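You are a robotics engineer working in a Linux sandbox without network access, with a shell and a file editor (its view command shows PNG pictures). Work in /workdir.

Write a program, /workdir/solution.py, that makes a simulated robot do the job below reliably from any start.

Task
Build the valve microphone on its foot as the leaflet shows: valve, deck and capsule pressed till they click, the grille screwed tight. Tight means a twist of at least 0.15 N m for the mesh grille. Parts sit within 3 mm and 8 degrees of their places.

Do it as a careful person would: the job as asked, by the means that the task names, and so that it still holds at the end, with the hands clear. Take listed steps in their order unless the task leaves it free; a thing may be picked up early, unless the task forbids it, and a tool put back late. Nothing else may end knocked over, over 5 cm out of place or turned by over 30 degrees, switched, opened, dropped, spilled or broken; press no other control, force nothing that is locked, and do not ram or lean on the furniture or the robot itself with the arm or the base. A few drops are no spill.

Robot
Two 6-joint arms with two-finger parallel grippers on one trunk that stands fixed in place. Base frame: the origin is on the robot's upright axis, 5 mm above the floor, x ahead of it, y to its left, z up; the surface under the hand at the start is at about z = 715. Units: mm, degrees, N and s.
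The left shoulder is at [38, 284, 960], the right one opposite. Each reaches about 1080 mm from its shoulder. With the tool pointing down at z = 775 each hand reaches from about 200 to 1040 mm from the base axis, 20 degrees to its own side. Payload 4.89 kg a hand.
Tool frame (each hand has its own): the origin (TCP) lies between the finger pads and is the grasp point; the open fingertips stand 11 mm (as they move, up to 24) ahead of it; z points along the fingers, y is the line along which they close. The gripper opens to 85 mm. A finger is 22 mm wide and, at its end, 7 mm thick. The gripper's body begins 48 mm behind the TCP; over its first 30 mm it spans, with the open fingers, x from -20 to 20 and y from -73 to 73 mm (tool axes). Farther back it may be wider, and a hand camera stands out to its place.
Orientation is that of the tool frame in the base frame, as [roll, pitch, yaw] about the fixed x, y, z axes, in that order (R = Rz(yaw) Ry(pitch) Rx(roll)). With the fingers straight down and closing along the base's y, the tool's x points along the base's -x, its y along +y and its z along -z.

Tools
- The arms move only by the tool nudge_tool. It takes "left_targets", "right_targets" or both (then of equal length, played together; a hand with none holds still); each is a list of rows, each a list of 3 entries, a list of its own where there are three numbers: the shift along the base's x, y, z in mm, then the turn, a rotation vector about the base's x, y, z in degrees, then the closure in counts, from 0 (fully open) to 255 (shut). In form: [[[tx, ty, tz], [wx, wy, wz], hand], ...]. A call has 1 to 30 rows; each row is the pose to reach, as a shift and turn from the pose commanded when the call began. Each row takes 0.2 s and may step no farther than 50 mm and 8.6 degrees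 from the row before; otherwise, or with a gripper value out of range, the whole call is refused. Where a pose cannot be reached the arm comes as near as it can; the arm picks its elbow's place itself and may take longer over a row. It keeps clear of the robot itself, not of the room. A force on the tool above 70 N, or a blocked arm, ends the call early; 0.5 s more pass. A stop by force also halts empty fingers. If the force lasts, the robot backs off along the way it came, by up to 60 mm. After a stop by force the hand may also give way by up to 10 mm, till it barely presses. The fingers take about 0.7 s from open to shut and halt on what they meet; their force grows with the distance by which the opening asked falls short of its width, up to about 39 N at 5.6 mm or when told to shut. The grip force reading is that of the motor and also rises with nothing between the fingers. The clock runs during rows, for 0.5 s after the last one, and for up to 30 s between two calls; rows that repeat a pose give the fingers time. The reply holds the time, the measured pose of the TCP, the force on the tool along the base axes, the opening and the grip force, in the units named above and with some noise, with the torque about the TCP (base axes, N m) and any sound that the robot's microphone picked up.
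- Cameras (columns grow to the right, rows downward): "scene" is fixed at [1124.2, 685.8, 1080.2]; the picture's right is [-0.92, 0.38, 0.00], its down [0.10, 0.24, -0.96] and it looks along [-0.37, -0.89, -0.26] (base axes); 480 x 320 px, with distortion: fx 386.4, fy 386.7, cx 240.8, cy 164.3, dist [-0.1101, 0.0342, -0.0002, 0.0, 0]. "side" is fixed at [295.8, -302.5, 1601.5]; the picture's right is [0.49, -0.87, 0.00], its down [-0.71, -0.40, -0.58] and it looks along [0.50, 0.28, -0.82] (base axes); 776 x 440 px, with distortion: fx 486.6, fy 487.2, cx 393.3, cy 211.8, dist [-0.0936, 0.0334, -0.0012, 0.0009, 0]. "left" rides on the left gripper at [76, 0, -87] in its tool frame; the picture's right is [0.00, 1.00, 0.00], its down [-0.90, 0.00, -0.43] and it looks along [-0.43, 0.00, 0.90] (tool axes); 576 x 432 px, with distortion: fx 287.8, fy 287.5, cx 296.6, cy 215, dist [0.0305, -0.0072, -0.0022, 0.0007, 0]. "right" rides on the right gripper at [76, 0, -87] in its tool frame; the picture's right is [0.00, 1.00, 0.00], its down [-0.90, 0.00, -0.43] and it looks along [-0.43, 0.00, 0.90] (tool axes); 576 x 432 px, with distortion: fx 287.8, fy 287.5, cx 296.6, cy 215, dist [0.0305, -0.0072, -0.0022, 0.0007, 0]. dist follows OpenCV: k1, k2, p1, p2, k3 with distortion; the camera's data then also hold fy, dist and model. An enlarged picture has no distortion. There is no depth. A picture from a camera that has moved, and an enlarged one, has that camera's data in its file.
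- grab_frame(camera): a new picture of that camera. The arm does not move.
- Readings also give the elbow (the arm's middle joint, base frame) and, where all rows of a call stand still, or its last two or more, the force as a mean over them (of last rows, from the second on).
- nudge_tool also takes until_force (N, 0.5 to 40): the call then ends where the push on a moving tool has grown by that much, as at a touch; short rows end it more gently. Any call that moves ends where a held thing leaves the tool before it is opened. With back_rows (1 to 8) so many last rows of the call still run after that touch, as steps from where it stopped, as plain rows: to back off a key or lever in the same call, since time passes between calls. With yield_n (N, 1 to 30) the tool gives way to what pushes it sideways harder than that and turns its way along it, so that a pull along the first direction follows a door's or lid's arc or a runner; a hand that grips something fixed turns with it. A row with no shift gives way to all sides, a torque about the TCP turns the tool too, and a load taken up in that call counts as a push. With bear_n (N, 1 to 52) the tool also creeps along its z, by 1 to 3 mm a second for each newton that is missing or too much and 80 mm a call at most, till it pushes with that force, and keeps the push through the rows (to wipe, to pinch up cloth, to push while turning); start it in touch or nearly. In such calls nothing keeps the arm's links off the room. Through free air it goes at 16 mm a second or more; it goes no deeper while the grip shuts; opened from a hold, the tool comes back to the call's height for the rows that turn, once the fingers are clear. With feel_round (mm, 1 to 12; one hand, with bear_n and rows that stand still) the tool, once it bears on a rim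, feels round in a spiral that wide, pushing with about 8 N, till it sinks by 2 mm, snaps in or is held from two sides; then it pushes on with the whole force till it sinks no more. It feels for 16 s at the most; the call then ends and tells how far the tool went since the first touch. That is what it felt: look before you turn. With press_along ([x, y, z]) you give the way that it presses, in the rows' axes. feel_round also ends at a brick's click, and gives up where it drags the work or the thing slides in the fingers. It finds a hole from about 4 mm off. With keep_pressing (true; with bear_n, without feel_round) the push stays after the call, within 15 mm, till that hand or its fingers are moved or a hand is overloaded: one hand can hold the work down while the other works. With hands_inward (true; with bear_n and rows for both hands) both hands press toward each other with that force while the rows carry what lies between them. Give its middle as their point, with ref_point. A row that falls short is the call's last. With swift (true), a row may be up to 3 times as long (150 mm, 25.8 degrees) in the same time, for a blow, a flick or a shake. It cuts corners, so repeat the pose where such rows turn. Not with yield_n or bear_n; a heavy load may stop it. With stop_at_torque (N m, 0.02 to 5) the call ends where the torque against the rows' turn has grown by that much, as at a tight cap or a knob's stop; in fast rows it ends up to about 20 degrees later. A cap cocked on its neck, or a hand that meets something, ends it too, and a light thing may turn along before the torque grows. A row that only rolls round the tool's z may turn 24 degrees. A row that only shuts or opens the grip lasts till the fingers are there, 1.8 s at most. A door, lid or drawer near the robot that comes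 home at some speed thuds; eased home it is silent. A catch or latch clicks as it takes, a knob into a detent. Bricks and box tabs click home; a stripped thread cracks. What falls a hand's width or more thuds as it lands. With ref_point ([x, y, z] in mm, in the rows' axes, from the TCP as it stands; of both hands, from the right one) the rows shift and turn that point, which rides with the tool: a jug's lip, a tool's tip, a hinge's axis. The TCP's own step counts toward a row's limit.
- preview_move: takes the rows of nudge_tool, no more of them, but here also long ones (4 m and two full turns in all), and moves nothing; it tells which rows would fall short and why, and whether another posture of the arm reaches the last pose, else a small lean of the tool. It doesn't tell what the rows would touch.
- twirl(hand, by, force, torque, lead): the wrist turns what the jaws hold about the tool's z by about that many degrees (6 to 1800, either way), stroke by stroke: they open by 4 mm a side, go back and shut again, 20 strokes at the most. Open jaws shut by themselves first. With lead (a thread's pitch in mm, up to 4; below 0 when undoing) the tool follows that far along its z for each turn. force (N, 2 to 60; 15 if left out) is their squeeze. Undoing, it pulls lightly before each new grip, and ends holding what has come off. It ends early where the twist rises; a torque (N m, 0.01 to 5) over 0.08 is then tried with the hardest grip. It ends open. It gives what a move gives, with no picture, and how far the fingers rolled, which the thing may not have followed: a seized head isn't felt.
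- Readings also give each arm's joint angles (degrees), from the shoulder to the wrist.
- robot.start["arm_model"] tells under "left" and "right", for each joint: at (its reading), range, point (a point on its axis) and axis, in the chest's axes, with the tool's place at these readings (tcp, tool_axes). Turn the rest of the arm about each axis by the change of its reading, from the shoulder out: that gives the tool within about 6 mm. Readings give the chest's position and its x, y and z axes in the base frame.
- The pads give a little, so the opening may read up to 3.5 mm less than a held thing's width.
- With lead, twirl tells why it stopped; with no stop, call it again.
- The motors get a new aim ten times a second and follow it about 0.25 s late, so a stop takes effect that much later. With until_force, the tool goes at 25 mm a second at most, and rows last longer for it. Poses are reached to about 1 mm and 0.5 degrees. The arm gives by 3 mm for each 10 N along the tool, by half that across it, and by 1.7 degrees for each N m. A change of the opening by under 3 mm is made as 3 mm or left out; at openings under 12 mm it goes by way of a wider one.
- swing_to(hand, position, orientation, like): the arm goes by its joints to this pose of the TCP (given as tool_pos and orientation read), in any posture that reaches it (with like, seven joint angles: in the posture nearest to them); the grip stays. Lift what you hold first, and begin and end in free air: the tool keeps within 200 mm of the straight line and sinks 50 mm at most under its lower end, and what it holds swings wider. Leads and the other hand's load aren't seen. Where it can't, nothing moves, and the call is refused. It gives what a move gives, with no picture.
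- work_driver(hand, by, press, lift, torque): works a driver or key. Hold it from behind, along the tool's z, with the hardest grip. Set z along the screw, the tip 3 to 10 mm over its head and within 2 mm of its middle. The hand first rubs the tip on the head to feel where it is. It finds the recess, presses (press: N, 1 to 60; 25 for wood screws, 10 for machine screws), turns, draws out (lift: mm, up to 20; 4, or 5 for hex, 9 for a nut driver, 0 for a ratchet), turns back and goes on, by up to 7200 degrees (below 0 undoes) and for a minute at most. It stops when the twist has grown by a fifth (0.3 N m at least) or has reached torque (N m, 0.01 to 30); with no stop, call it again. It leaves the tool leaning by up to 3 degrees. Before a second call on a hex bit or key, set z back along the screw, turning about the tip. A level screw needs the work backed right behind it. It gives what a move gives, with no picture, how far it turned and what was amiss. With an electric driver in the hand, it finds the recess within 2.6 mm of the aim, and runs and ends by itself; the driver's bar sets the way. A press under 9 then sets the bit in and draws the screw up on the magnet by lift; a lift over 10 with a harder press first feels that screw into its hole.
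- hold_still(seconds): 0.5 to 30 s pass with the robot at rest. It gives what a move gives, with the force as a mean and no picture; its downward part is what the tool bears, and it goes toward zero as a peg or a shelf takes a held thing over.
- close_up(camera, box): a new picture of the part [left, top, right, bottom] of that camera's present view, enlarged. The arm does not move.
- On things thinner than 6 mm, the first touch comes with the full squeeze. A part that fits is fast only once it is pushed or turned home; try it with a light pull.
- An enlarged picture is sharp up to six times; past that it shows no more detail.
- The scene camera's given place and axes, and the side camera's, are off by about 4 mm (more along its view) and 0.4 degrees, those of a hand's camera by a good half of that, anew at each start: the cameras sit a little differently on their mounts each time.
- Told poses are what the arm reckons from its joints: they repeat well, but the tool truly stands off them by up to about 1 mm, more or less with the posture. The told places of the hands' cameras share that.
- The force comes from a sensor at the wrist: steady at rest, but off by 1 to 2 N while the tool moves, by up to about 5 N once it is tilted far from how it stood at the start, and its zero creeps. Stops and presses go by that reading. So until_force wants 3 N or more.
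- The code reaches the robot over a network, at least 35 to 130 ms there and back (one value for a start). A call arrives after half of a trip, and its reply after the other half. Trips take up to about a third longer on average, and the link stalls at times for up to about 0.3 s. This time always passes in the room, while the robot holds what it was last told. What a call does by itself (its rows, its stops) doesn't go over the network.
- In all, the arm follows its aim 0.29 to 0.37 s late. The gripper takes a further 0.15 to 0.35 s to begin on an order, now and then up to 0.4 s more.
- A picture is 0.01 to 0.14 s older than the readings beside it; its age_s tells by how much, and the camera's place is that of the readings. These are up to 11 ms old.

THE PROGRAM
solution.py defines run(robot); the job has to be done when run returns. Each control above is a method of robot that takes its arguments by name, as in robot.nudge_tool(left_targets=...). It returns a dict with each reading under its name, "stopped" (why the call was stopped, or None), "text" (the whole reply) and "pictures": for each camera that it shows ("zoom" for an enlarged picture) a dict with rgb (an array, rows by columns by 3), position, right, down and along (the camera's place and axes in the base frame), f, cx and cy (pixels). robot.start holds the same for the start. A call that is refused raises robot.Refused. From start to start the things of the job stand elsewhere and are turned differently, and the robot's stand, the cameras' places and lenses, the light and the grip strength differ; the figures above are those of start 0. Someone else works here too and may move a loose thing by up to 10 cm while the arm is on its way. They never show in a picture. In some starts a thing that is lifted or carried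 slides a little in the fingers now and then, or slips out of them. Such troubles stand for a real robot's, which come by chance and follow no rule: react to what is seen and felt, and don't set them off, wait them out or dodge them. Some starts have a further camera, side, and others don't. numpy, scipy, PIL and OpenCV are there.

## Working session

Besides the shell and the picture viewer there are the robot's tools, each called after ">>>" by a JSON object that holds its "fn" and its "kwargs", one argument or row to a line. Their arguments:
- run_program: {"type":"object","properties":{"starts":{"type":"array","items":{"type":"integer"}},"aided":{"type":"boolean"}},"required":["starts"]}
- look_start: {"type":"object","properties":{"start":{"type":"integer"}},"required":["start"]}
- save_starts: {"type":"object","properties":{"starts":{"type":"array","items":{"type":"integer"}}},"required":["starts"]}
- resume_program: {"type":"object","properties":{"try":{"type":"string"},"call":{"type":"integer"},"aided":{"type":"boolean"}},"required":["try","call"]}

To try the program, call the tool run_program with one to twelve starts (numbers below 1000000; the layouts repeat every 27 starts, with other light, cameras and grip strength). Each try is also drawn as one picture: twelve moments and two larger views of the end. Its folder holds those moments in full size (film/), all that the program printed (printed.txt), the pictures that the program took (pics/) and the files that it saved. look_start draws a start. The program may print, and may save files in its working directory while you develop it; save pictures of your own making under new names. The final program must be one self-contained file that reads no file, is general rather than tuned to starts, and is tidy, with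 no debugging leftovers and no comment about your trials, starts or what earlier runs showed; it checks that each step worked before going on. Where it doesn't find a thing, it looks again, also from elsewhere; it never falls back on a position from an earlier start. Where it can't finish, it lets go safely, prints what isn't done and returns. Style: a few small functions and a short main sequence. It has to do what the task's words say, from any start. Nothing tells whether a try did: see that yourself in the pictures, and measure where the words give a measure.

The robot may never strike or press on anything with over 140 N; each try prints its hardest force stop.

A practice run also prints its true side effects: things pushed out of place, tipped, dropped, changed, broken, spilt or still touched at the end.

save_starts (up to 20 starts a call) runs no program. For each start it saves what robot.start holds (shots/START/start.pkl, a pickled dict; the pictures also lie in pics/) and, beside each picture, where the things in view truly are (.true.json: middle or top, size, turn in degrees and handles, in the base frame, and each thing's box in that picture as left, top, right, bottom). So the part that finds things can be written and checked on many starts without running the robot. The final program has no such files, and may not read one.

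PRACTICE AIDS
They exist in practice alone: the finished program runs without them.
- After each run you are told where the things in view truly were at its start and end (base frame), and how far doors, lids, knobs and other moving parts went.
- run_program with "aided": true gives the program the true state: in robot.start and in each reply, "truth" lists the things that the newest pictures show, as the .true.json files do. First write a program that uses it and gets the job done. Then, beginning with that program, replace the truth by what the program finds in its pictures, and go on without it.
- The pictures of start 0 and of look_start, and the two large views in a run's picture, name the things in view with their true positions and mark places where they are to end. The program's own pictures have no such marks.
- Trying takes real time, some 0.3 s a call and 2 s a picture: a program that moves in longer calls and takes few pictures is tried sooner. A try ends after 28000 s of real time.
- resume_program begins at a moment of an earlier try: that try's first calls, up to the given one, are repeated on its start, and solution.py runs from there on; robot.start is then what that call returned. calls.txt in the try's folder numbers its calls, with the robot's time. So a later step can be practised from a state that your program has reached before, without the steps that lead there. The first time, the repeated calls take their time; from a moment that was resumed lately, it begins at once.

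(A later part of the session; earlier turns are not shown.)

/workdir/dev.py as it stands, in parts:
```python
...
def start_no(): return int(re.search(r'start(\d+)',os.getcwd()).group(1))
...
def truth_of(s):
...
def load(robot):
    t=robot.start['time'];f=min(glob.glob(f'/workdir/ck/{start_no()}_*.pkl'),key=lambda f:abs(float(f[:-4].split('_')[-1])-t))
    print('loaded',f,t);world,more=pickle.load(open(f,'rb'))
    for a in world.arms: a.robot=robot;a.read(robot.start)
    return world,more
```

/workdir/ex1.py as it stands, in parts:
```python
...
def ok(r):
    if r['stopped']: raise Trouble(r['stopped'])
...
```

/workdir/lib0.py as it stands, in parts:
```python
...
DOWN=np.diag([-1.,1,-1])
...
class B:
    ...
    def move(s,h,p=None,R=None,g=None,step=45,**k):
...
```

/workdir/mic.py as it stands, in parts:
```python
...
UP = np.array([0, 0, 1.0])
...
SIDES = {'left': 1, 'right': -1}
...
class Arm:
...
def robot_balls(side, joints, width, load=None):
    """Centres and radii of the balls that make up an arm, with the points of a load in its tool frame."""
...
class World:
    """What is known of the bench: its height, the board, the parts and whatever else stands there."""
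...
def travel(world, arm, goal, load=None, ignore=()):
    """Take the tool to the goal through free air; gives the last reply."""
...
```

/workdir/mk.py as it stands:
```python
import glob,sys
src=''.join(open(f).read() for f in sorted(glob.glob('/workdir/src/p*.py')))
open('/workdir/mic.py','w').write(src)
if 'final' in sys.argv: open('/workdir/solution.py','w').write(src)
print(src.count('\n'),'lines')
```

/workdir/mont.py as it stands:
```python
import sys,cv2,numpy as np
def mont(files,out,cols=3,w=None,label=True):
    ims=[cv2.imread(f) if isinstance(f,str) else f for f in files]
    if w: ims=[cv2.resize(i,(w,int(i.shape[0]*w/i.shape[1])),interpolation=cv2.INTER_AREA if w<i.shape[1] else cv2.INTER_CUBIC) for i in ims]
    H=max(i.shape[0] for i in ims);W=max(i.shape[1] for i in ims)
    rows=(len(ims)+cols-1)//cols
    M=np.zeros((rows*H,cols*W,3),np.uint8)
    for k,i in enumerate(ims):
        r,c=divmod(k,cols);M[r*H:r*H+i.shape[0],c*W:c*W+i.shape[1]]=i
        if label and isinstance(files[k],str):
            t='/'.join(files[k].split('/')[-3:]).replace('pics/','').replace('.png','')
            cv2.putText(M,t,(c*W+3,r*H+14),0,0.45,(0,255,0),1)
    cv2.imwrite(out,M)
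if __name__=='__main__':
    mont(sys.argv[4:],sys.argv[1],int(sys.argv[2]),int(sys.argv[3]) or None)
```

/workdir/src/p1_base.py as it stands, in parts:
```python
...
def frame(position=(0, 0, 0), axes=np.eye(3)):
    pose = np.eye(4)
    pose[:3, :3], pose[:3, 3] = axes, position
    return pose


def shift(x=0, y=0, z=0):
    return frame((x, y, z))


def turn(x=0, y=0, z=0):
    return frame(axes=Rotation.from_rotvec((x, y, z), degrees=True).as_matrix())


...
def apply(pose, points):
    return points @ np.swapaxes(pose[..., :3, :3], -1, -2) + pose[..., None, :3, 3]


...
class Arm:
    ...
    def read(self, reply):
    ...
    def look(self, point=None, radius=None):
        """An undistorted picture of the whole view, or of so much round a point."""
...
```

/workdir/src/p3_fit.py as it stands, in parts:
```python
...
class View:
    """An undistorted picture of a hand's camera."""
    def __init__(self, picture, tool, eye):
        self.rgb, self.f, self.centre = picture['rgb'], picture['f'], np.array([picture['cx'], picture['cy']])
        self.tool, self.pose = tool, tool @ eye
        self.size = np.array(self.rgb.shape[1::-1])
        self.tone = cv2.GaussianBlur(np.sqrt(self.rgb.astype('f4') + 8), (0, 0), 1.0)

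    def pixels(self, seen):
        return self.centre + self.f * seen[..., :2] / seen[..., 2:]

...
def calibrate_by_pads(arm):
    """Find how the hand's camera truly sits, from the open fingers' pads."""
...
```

View /workdir/v/a.png

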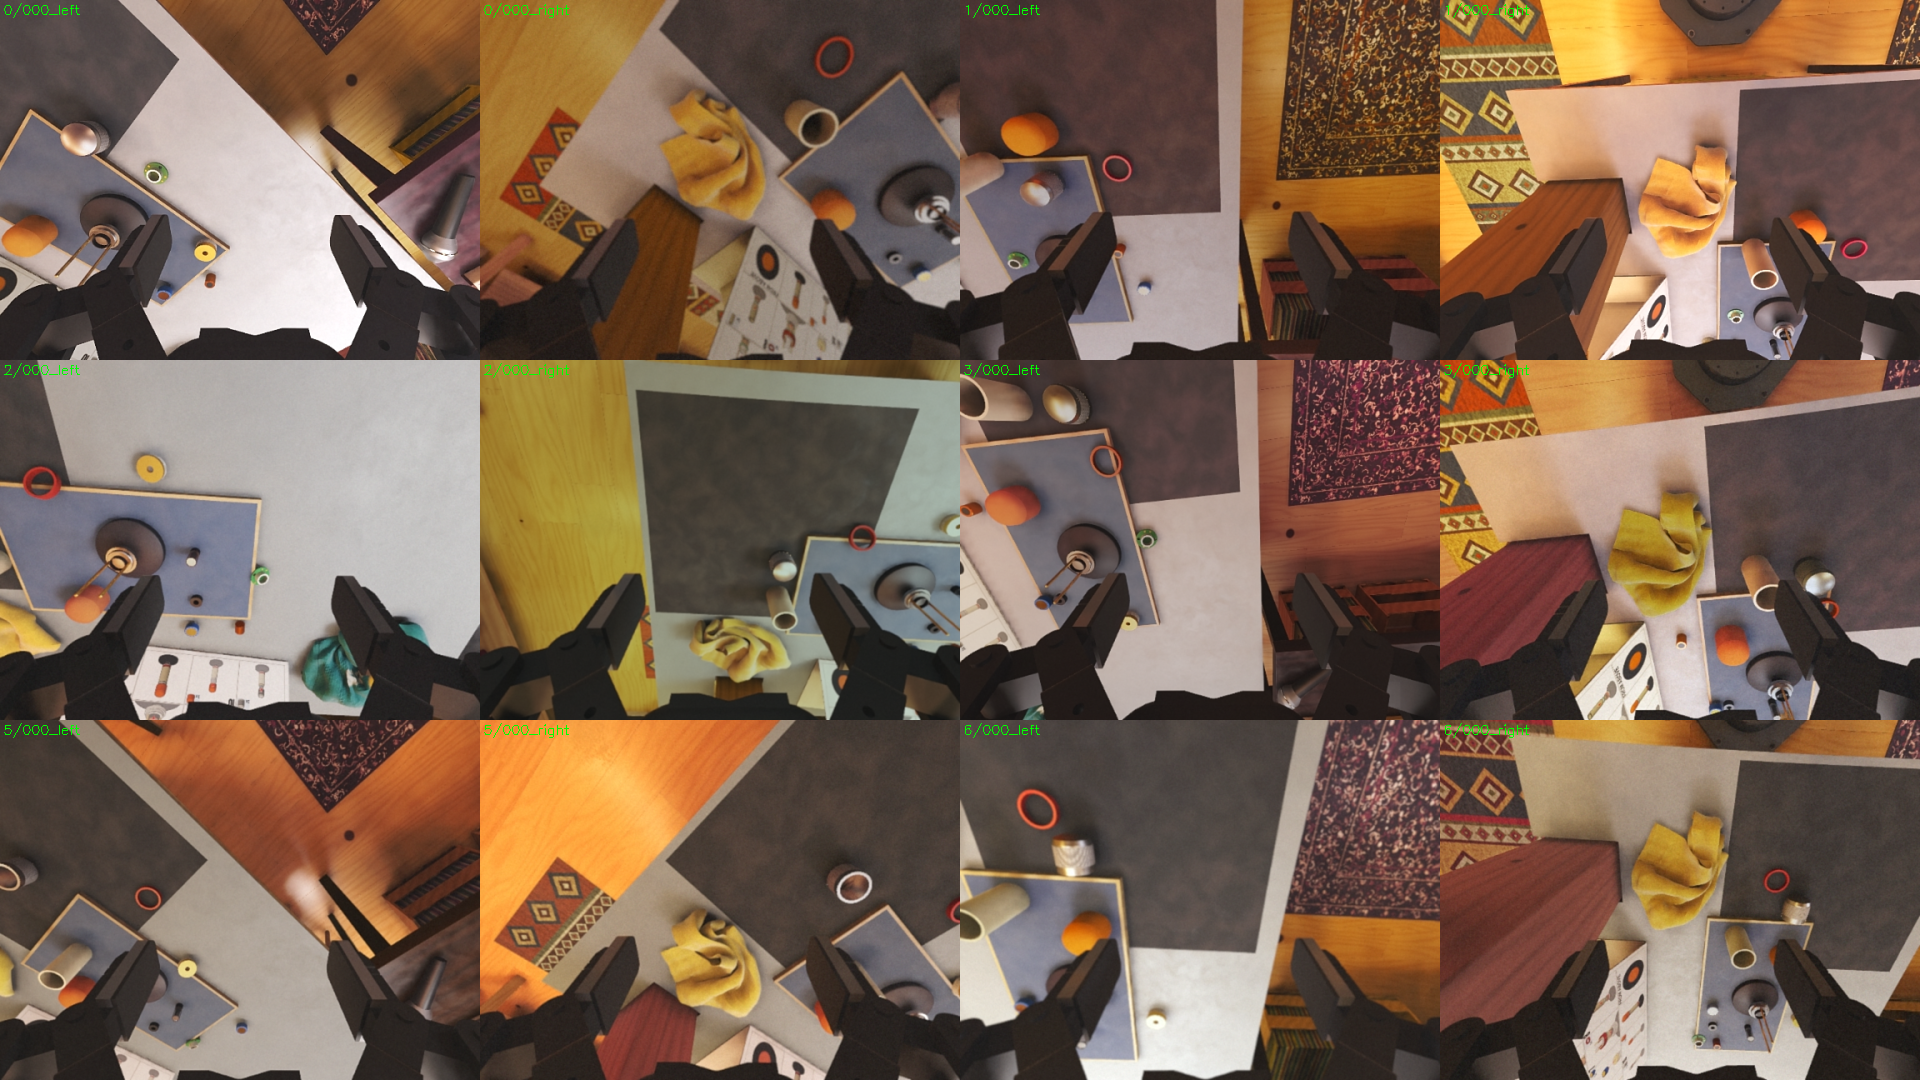

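```bash
cd /workdir && cat > /tmp/l.py <<'E'
import sys;sys.path.insert(0,'/workdir')
from dev import *
for s in range(20):
    st=pickle.load(open(f'shots/{s}/start.pkl','rb'));T=truth_of(s)
    v=T['valve'];a=np.radians(v['yaw']);f=np.array(v['centre'][:2])+105*np.array([np.cos(a),np.sin(a)])
    L=T.get('lead');
    print(s,'L',np.round(st['left_tool_pos']),'R',np.round(st['right_tool_pos']),'foot',f.round(),v['yaw'],'dL %.0f dR %.0f'%(norm(f-(60,420)),norm(f-(60,-420))),'lead',L and (L['centre'],L['yaw']), 'rel', L and (turn(z=-v['yaw'])[:2,:2]@(np.array(L['centre'][:2])-f)).round())
print(st['arm_model']['left'])
E
python3 /tmp/l.py
```

```text
0 L [ 613.  195. 1023.] R [ 664. -404. 1040.] foot [811. -60.] -134.0 dL 891 dR 833 lead ([828.0, -610.0, 1125.0], -44.0) rel [384. 395.]
1 L [ 547.  371. 1026.] R [ 369. -119. 1033.] foot [828.  92.] -178.0 dL 835 dR 923 lead ([454.0, -313.0, 1136.0], -88.0) rel [388. 392.]
2 L [ 651.  418. 1004.] R [ 546. -129. 1040.] foot [766. 224.] -94.0 dL 732 dR 956 lead None rel None
3 L [ 609.  263. 1080.] R [ 351. -166. 1010.] foot [770.  25.] -174.0 dL 812 dR 838 lead ([423.0, -408.0, 1135.0], -84.0) rel [390. 394.]
4 L [ 561.  -16. 1034.] R [ 355. -434. 1029.] foot [ 811. -309.] 174.0 dL 1046 dR 759 lead ([376.0, -654.0, 1132.0], -96.0) rel [396. 389.]
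5 L [ 541.  463. 1050.] R [ 550. -107.  984.] foot [864. 232.] -136.0 dL 826 dR 1036 lead ([858.0, -320.0, 1124.0], -46.0) rel [388. 393.]
6 L [542. 143. 989.] R [ 404. -249. 1092.] foot [805. -87.] 177.0 dL 901 dR 816 lead ([390.0, -450.0, 1139.0], -93.0) rel [396. 385.]
7 L [ 497.  505. 1003.] R [560. -25. 988.] foot [831. 293.] -132.0 dL 781 dR 1050 lead ([864.0, -258.0, 1130.0], -42.0) rel [387. 393.]
8 L [ 530.  181. 1016.] R [ 606. -344. 1077.] foot [738. -63.] -131.0 dL 833 dR 766 lead ([776.0, -618.0, 1124.0], -41.0) rel [394. 393.]
9 L [665.  49. 990.] R [ 570. -383. 1061.] foot [ 736. -131.] -132.0 dL 872 dR 735 lead ([768.0, -681.0, 1121.0], -42.0) rel [387. 392.]
10 L [658. 141. 993.] R [ 712. -363.  983.] foot [729. -78.] -131.0 dL 834 dR 751 lead ([771.0, -629.0, 1123.0], -41.0) rel [388. 393.]
11 L [ 526.  193. 1030.] R [ 355. -156. 1008.] foot [ 756. -123.] 176.0 dL 883 dR 757 lead ([343.0, -483.0, 1140.0], -94.0) rel [387. 388.]
12 L [ 572.  550. 1095.] R [ 560.   14. 1034.] foot [818. 338.] -139.0 dL 762 dR 1072 lead ([784.0, -211.0, 1137.0], -49.0) rel [386. 392.]
13 L [ 541.  147. 1042.] R [ 656. -310. 1036.] foot [ 788. -119.] -137.0 dL 906 dR 788 lead ([768.0, -667.0, 1130.0], -47.0) rel [389. 387.]
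14 L [ 556.   68. 1064.] R [ 370. -296.  990.] foot [ 764. -176.] 178.0 dL 923 dR 745 lead ([367.0, -552.0, 1135.0], -92.0) rel [384. 389.]
15 L [ 542.  354. 1061.] R [ 554.  -88. 1026.] foot [839. 232.] -135.0 dL 801 dR 1016 lead ([832.0, -322.0, 1121.0], -45.0) rel [396. 387.]
16 L [553.  91. 994.] R [ 438. -436. 1000.] foot [ 805. -252.] 177.0 dL 1003 dR 764 lead ([397.0, -620.0, 1138.0], -93.0) rel [388. 389.]
17 L [ 560.  226. 1055.] R [ 643. -448. 1057.] foot [750. -63.] -128.0 dL 842 dR 777 lead ([820.0, -605.0, 1121.0], -38.0) rel [384. 389.]
18 L [ 578.  502. 1015.] R [ 557.  -61. 1060.] foot [881. 203.] -138.0 dL 849 dR 1030 lead ([855.0, -351.0, 1134.0], -48.0) rel [390. 394.]
19 L [ 638.  188. 1027.] R [ 538. -326.  987.] foot [806. -13.] -128.0 dL 863 dR 850 lead ([873.0, -562.0, 1123.0], -38.0) rel [392. 391.]
{'at': [9.4, 17.55, 0.0, 86.62, 104.21, 90.02, 9.35], 'range': [[-170.0, 170.0], [-95.0, 112.0], [0.0, 0.0], [2.0, 164.0], [-66.0, 273.0], [-170.0, 170.0], [-175.0, 175.0]], 'point': [[60.0, 420.0, 0.0], [37.5, 283.9, 0.0], [37.5, 283.9, 0.0], [185.3, 392.2, 405.2], [560.3, 330.1, 309.3], [539.5, 204.8, 309.3], [638.2, 188.4, 209.3]], 'axis': [[0.0, 0.0, -1.0], [0.1634, 0.9866, 0.0], [0.0, 0.0, 0.0], [0.1634, 0.9866, 0.0], [-0.1634, -0.9866, 0.0], [0.9866, -0.1634, 0.0007], [-0.0007, -0.0002, 1.0]], 'slides': [False, False, False, False, False, False, False], 'tcp': [638.4, 188.5, 67.3], 'tool_axes': [[-1.0, 0.0009, -0.0007], [0.0009, 1.0, 0.0002], [0.0007, 0.0002, -1.0]]}
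```

```bash
cd /workdir && python3 mont.py v/a.png 3 640 $(for s in 6 14 4; do echo shots/$s/pics/*_scene.png; done) $(for s in 6 14 4; do echo shots/$s/pics/*_side.png; done) $(for s in 17 8 2; do echo shots/$s/pics/*_scene.png; done)
```

```text
(no output)
```

View /workdir/v/a.png

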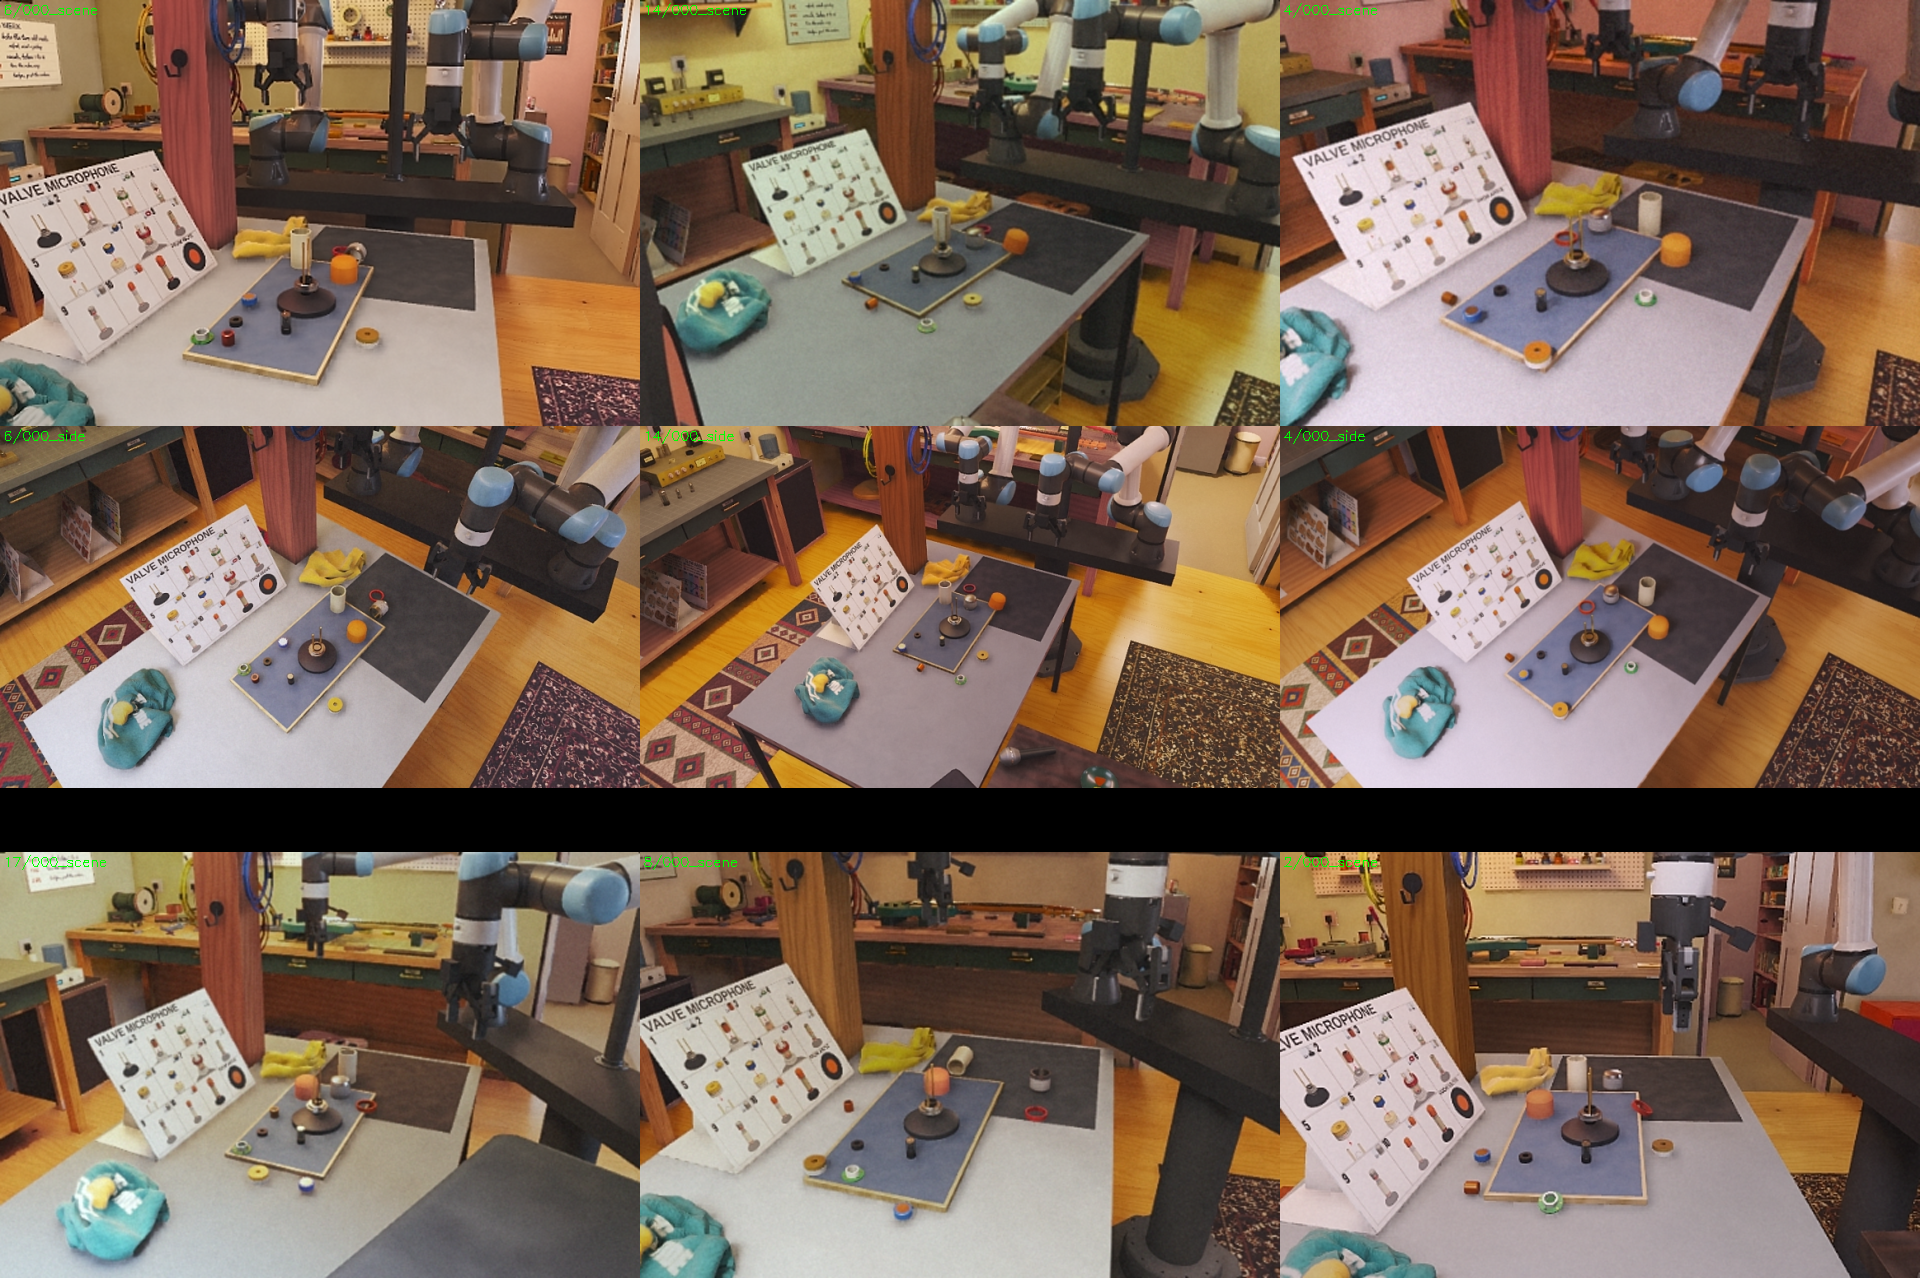

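```bash
cd /workdir && git init -q 2>/dev/null; mkdir -p old && mv cal*.p* pad*.p* fit0.py kin0.py lib0.py ex2.py old/ 2>/dev/null; cat > src/p4_stereo.py <<'E'


# ---------------------------------------------------------------- depth from three pictures

def texture(view):
    """The picture's fine detail, evened out in contrast."""
    grey = view.tone.mean(2)
    detail = grey - cv2.GaussianBlur(grey, (0, 0), 3)
    return detail / np.sqrt(cv2.GaussianBlur(detail ** 2, (0, 0), 3) + 0.03 ** 2)


def stereo(views):
    """Points in the room that the first view shows and the other, nearby, views bear out."""
    first, nearness = views[0], np.arange(0, 1 / 170, 5e-5)
    textures = [texture(view) for view in views]
    scores = np.zeros((len(nearness), *textures[0].shape), 'f4')
    for k, near in enumerate(nearness):
        agreement = []
        for view, other in zip(views[1:], textures[1:]):
            relative = inv(view.pose) @ first.pose
            warp = view.matrix @ (relative[:3, :3] + near * np.outer(relative[:3, 3], UP)) @ inv(first.matrix)
            moved = cv2.warpPerspective(other, warp, first.size.tolist(), flags=cv2.INTER_LINEAR | cv2.WARP_INVERSE_MAP)
            agreement.append(cv2.blur(moved * textures[0], (11, 11)) / np.sqrt(
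                (cv2.blur(moved ** 2, (11, 11)) + 0.02) * (cv2.blur(textures[0] ** 2, (11, 11)) + 0.02)))
        scores[k] = np.minimum(*agreement)
    v, u = np.mgrid[4:first.size[1] - 4:2, 4:first.size[0] - 4:2].reshape(2, -1)
    scores = scores[:, v, u]
    best = np.clip(scores.argmax(0), 1, len(nearness) - 2)
    before, peak, after = (scores[best + k, np.arange(len(best))] for k in (-1, 0, 1))
    rival = np.where(abs(np.arange(len(nearness))[:, None] - best) > 4, scores, 0).max(0)
    sure = (peak > 0.6) & (peak > rival + 0.15) & (best > 8) & (peak >= before) & (peak >= after)
    depth = 1 / (nearness[1] * (best + 0.5 * (before - after) / np.minimum(before - 2 * peak + after, -1e-6))[sure])
    return apply(first.pose, np.c_[u, v, 0 * u + 1][sure] @ inv(first.matrix).T * depth[:, None])
E
python3 - <<'E'
import re
p='/workdir/src/p3_fit.py';s=open(p).read()
s=s.replace("""        self.size = np.array(self.rgb.shape[1::-1])
""","""        self.size = np.array(self.rgb.shape[1::-1])
        self.matrix = np.array([[self.f, 0, self.centre[0]], [0, self.f, self.centre[1]], [0, 0, 1]])
""")
open(p,'w').write(s)
E
python3 mk.py
cat > sc1.py <<'E'
from dev import *
from ex1 import ok
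def pack(v): return dict(rgb=v.rgb,f=v.f,cx=v.centre[0],cy=v.centre[1]),v.tool,inv(v.tool)@v.pose
class Fake:
    def __init__(s,T):
        v=T['valve'];F=frame(v['centre'])@turn(z=v['yaw'])@shift(105);s.F=inv(F)
    def distance(s,p):
        q=apply(s.F,p)[...,:2];return norm(np.maximum(abs(q-(325,390))-(85,70),0),axis=-1)
def run(robot):
    T=truth_of(start_no());arms=[Arm(robot,h) for h in SIDES];world=World(arms);world.clutter=Fake(T);world.table=850;out=[]
    def triple(arm,offs):
        p=arm.pose;vs=[]
        for o in offs:
            if o is not None: ok(arm.move(o))
            vs.append(pack(arm.look()))
        out.append((arm.name,vs,[(a.side,a.joints,a.width) for a in arms]))
    for arm in arms: print('pads',calibrate_by_pads(arm))
    home={a:a.pose for a in arms}
    for arm in arms:
        p=arm.pose;triple(arm,[shift(0,-arm.side*55,20)@p,shift(-45,-arm.side*30,40)@p,shift(0,0,20)@p])
    for arm in arms:
        y=home[arm][1,3]
        for pitch,head,x,z in((20,0,560,1120),(25,-arm.side*45,580,1120),(65,-arm.side*55,620,1150)):
            p=frame([x,y-arm.side*30,z])@turn(z=head)@turn(y=-pitch)@DOWN
            try: ok(travel(world,arm,p))
            except Trouble as e: print(arm.name,pitch,head,e);continue
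            triple(arm,[None,p@shift(y=-arm.side*50),p@shift(40,-arm.side*20,20)])
        try: ok(travel(world,arm,home[arm]))
        except Trouble as e: print(arm.name,'home',e)
    pickle.dump(out,open('scan.pkl','wb'))
E
echo "import sys;sys.path.insert(0,'/workdir')
from sc1 import run" > solution.py
```

```text
612 lines
```

>>> {"fn": "run_program", "kwargs": {
  "starts": [6,0]
}}

```text
start 6: the program ran to its end; ended at 44 s after 39 calls; force stops 0; side effects: none; picture: runs/016_start6/film.png
truly, at the start (base frame, mm): transformer can middle [966.0, -173.0, 752.0], turned -83.0 degrees; round circuit card middle [962.0, -222.0, 749.0], turned -167.0 degrees; trim ring middle [498.0, -75.0, 734.0], turned -8.0 degrees; body tube middle [620.0, -146.0, 782.0], turned 153.0 degrees; foam windscreen middle [672.0, -38.0, 767.0], turned 104.0 degrees; miniature valve middle [910.0, -92.0, 764.0], turned 177.0 degrees; capsule deck middle [890.0, 43.0, 738.0], turned -170.0 degrees; microphone capsule middle [832.0, -189.0, 751.0], turned 1.0 degrees; mesh grille middle [550.0, -33.0, 753.0], turned 86.0 degrees; coiled lead middle [390.0, -450.0, 1139.0], turned -93.0 degrees; yellow duster middle [471.0, -245.0, 747.0], its own corners [[377.0, -241.0, 730.0], [483.0, -232.0, 730.0], [563.0, -318.0, 730.0], [386.0, -306.0, 730.0]], 30% lying open; microphone foot middle [802.0, -85.0, 807.0], turned 177.0 degrees; microphone job board middle [801.0, -109.0, 736.0], turned 177.0 degrees
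truly, at the end (base frame, mm): transformer can middle [966.0, -173.0, 752.0], turned -83.0 degrees; round circuit card middle [962.0, -222.0, 749.0], turned -167.0 degrees; trim ring middle [498.0, -75.0, 734.0], turned -8.0 degrees; body tube middle [620.0, -146.0, 782.0], turned 153.0 degrees; foam windscreen middle [672.0, -38.0, 767.0], turned 104.0 degrees; miniature valve middle [910.0, -92.0, 764.0], turned 177.0 degrees; capsule deck middle [890.0, 43.0, 738.0], turned -170.0 degrees; microphone capsule middle [832.0, -189.0, 751.0], turned 1.0 degrees; mesh grille middle [550.0, -33.0, 753.0], turned 86.0 degrees; coiled lead middle [390.0, -450.0, 1139.0], turned -93.0 degrees; yellow duster middle [471.0, -245.0, 747.0], its own corners [[377.0, -241.0, 730.0], [483.0, -232.0, 730.0], [563.0, -318.0, 730.0], [386.0, -306.0, 730.0]], 30% lying open; microphone foot middle [802.0, -85.0, 807.0], turned 177.0 degrees; microphone job board middle [801.0, -109.0, 736.0], turned 177.0 degrees
pads 0.8606919334048316
pads 0.9417634691510881
right 20 0 stopped in row 18 (right hand): the arm was blocked (forearm on something outside); the commanded pose is now the measured one
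right 25 45 no clear way for the right arm
right 65 55 no clear way for the right arm

start 0: the program ran to its end; ended at 41 s after 56 calls; force stops 0; side effects: none; picture: runs/016_start0/film.png
truly, at the start (base frame, mm): transformer can middle [974.0, 111.0, 727.0], turned -136.0 degrees; round circuit card middle [714.0, 28.0, 723.0], turned -38.0 degrees; trim ring middle [582.0, -246.0, 721.0], turned 54.0 degrees; body tube middle [667.0, -282.0, 760.0], turned 162.0 degrees; foam windscreen middle [829.0, -211.0, 755.0], turned -53.0 degrees; miniature valve middle [884.0, 16.0, 751.0], turned -134.0 degrees; capsule deck middle [877.0, 109.0, 736.0], turned 45.0 degrees; microphone capsule middle [996.0, 10.0, 737.0], turned 98.0 degrees; mesh grille middle [641.0, -57.0, 747.0], turned 158.0 degrees; coiled lead middle [828.0, -610.0, 1125.0], turned -44.0 degrees; yellow duster middle [724.0, -417.0, 733.0], its own corners [[660.0, -485.0, 716.0], [721.0, -399.0, 716.0], [838.0, -393.0, 716.0], [715.0, -520.0, 716.0]], 30% lying open; microphone foot middle [813.0, -59.0, 799.0], turned -134.0 degrees
truly, at the end (base frame, mm): transformer can middle [974.0, 111.0, 727.0], turned -136.0 degrees; round circuit card middle [714.0, 28.0, 723.0], turned -38.0 degrees; trim ring middle [582.0, -246.0, 721.0], turned 54.0 degrees; body tube middle [667.0, -282.0, 760.0], turned 162.0 degrees; foam windscreen middle [829.0, -211.0, 755.0], turned -53.0 degrees; miniature valve middle [884.0, 16.0, 751.0], turned -134.0 degrees; capsule deck middle [877.0, 109.0, 736.0], turned 45.0 degrees; microphone capsule middle [996.0, 10.0, 737.0], turned 98.0 degrees; mesh grille middle [641.0, -57.0, 747.0], turned 158.0 degrees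; coiled lead middle [828.0, -610.0, 1125.0], turned -44.0 degrees; yellow duster middle [724.0, -417.0, 733.0], its own corners [[660.0, -485.0, 716.0], [721.0, -399.0, 716.0], [838.0, -393.0, 716.0], [715.0, -520.0, 716.0]], 30% lying open; microphone foot middle [813.0, -59.0, 799.0], turned -134.0 degrees
pads 0.9589672996884301
pads 0.8993277322678339
```

```bash
cd /workdir && cat > st1.py <<'E'
from dev import *
from mont import mont
import sys,time
def unpack(p): return View(*p)
def plot(P,T,arms=()):
    im=np.zeros((900,1500,3),'u1');px=lambda p:np.c_[(750-p[:,1]/1.3),900-p[:,0]/1.5].astype(int)
    P=P[np.argsort(P[:,2])];P=P[(P[:,2]>650)&(P[:,2]<1500)];c=cv2.applyColorMap((np.sqrt(np.clip((P[:,2]-700)/600,0,1))*255).astype('u1'),cv2.COLORMAP_JET)[:,0]
    u=px(P);k=(u>=0).all(1)&(u<(1500,900)).all(1);im[u[k,1],u[k,0]]=c[k]
    for side,q,w in arms:
        c,r=robot_balls(side,q,w)
        for a,b in zip(px(c),r):
            if b>20: cv2.circle(im,tuple(a.tolist()),int(b/1.4),(90,90,90),1)
    for n,t in T.items(): cv2.circle(im,tuple(px(np.array([t['centre']]))[0].tolist()),3,(255,255,255),-1)
    return im
if __name__=='__main__':
  d=sys.argv[1];s=int(d.split('start')[1].strip('/'));out=pickle.load(open(d+'/scan.pkl','rb'));Ps=[];ims=[]
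  for name,vs,arms in out:
    vs=[unpack(p) for p in vs];t=time.time();P=stereo(vs);print(name,len(P),time.time()-t);Ps.append(P)
    im=vs[0].rgb[...,::-1].copy();u=vs[0].pixels(apply(inv(vs[0].pose),P)).round().astype(int)
    c=cv2.applyColorMap((np.sqrt(np.clip((P[:,2]-700)/600,0,1))*255).astype('u1'),cv2.COLORMAP_JET)[:,0]
    im[u[:,1],u[:,0]]=c;ims.append(im)
  mont(ims,'v/a.png',3)
  cv2.imwrite('v/b.png',plot(np.vstack(Ps),truth_of(s),out[0][2]))
E
python3 st1.py runs/016_start6; grep -n "blocked" runs/016_start6/calls.txt | cut -c1-300
```

```text
left 20785 1.3151822090148926
right 19081 1.2480199337005615
left 30763 1.218440294265747
left 28498 1.112968921661377
left 28564 1.1442222595214844
```

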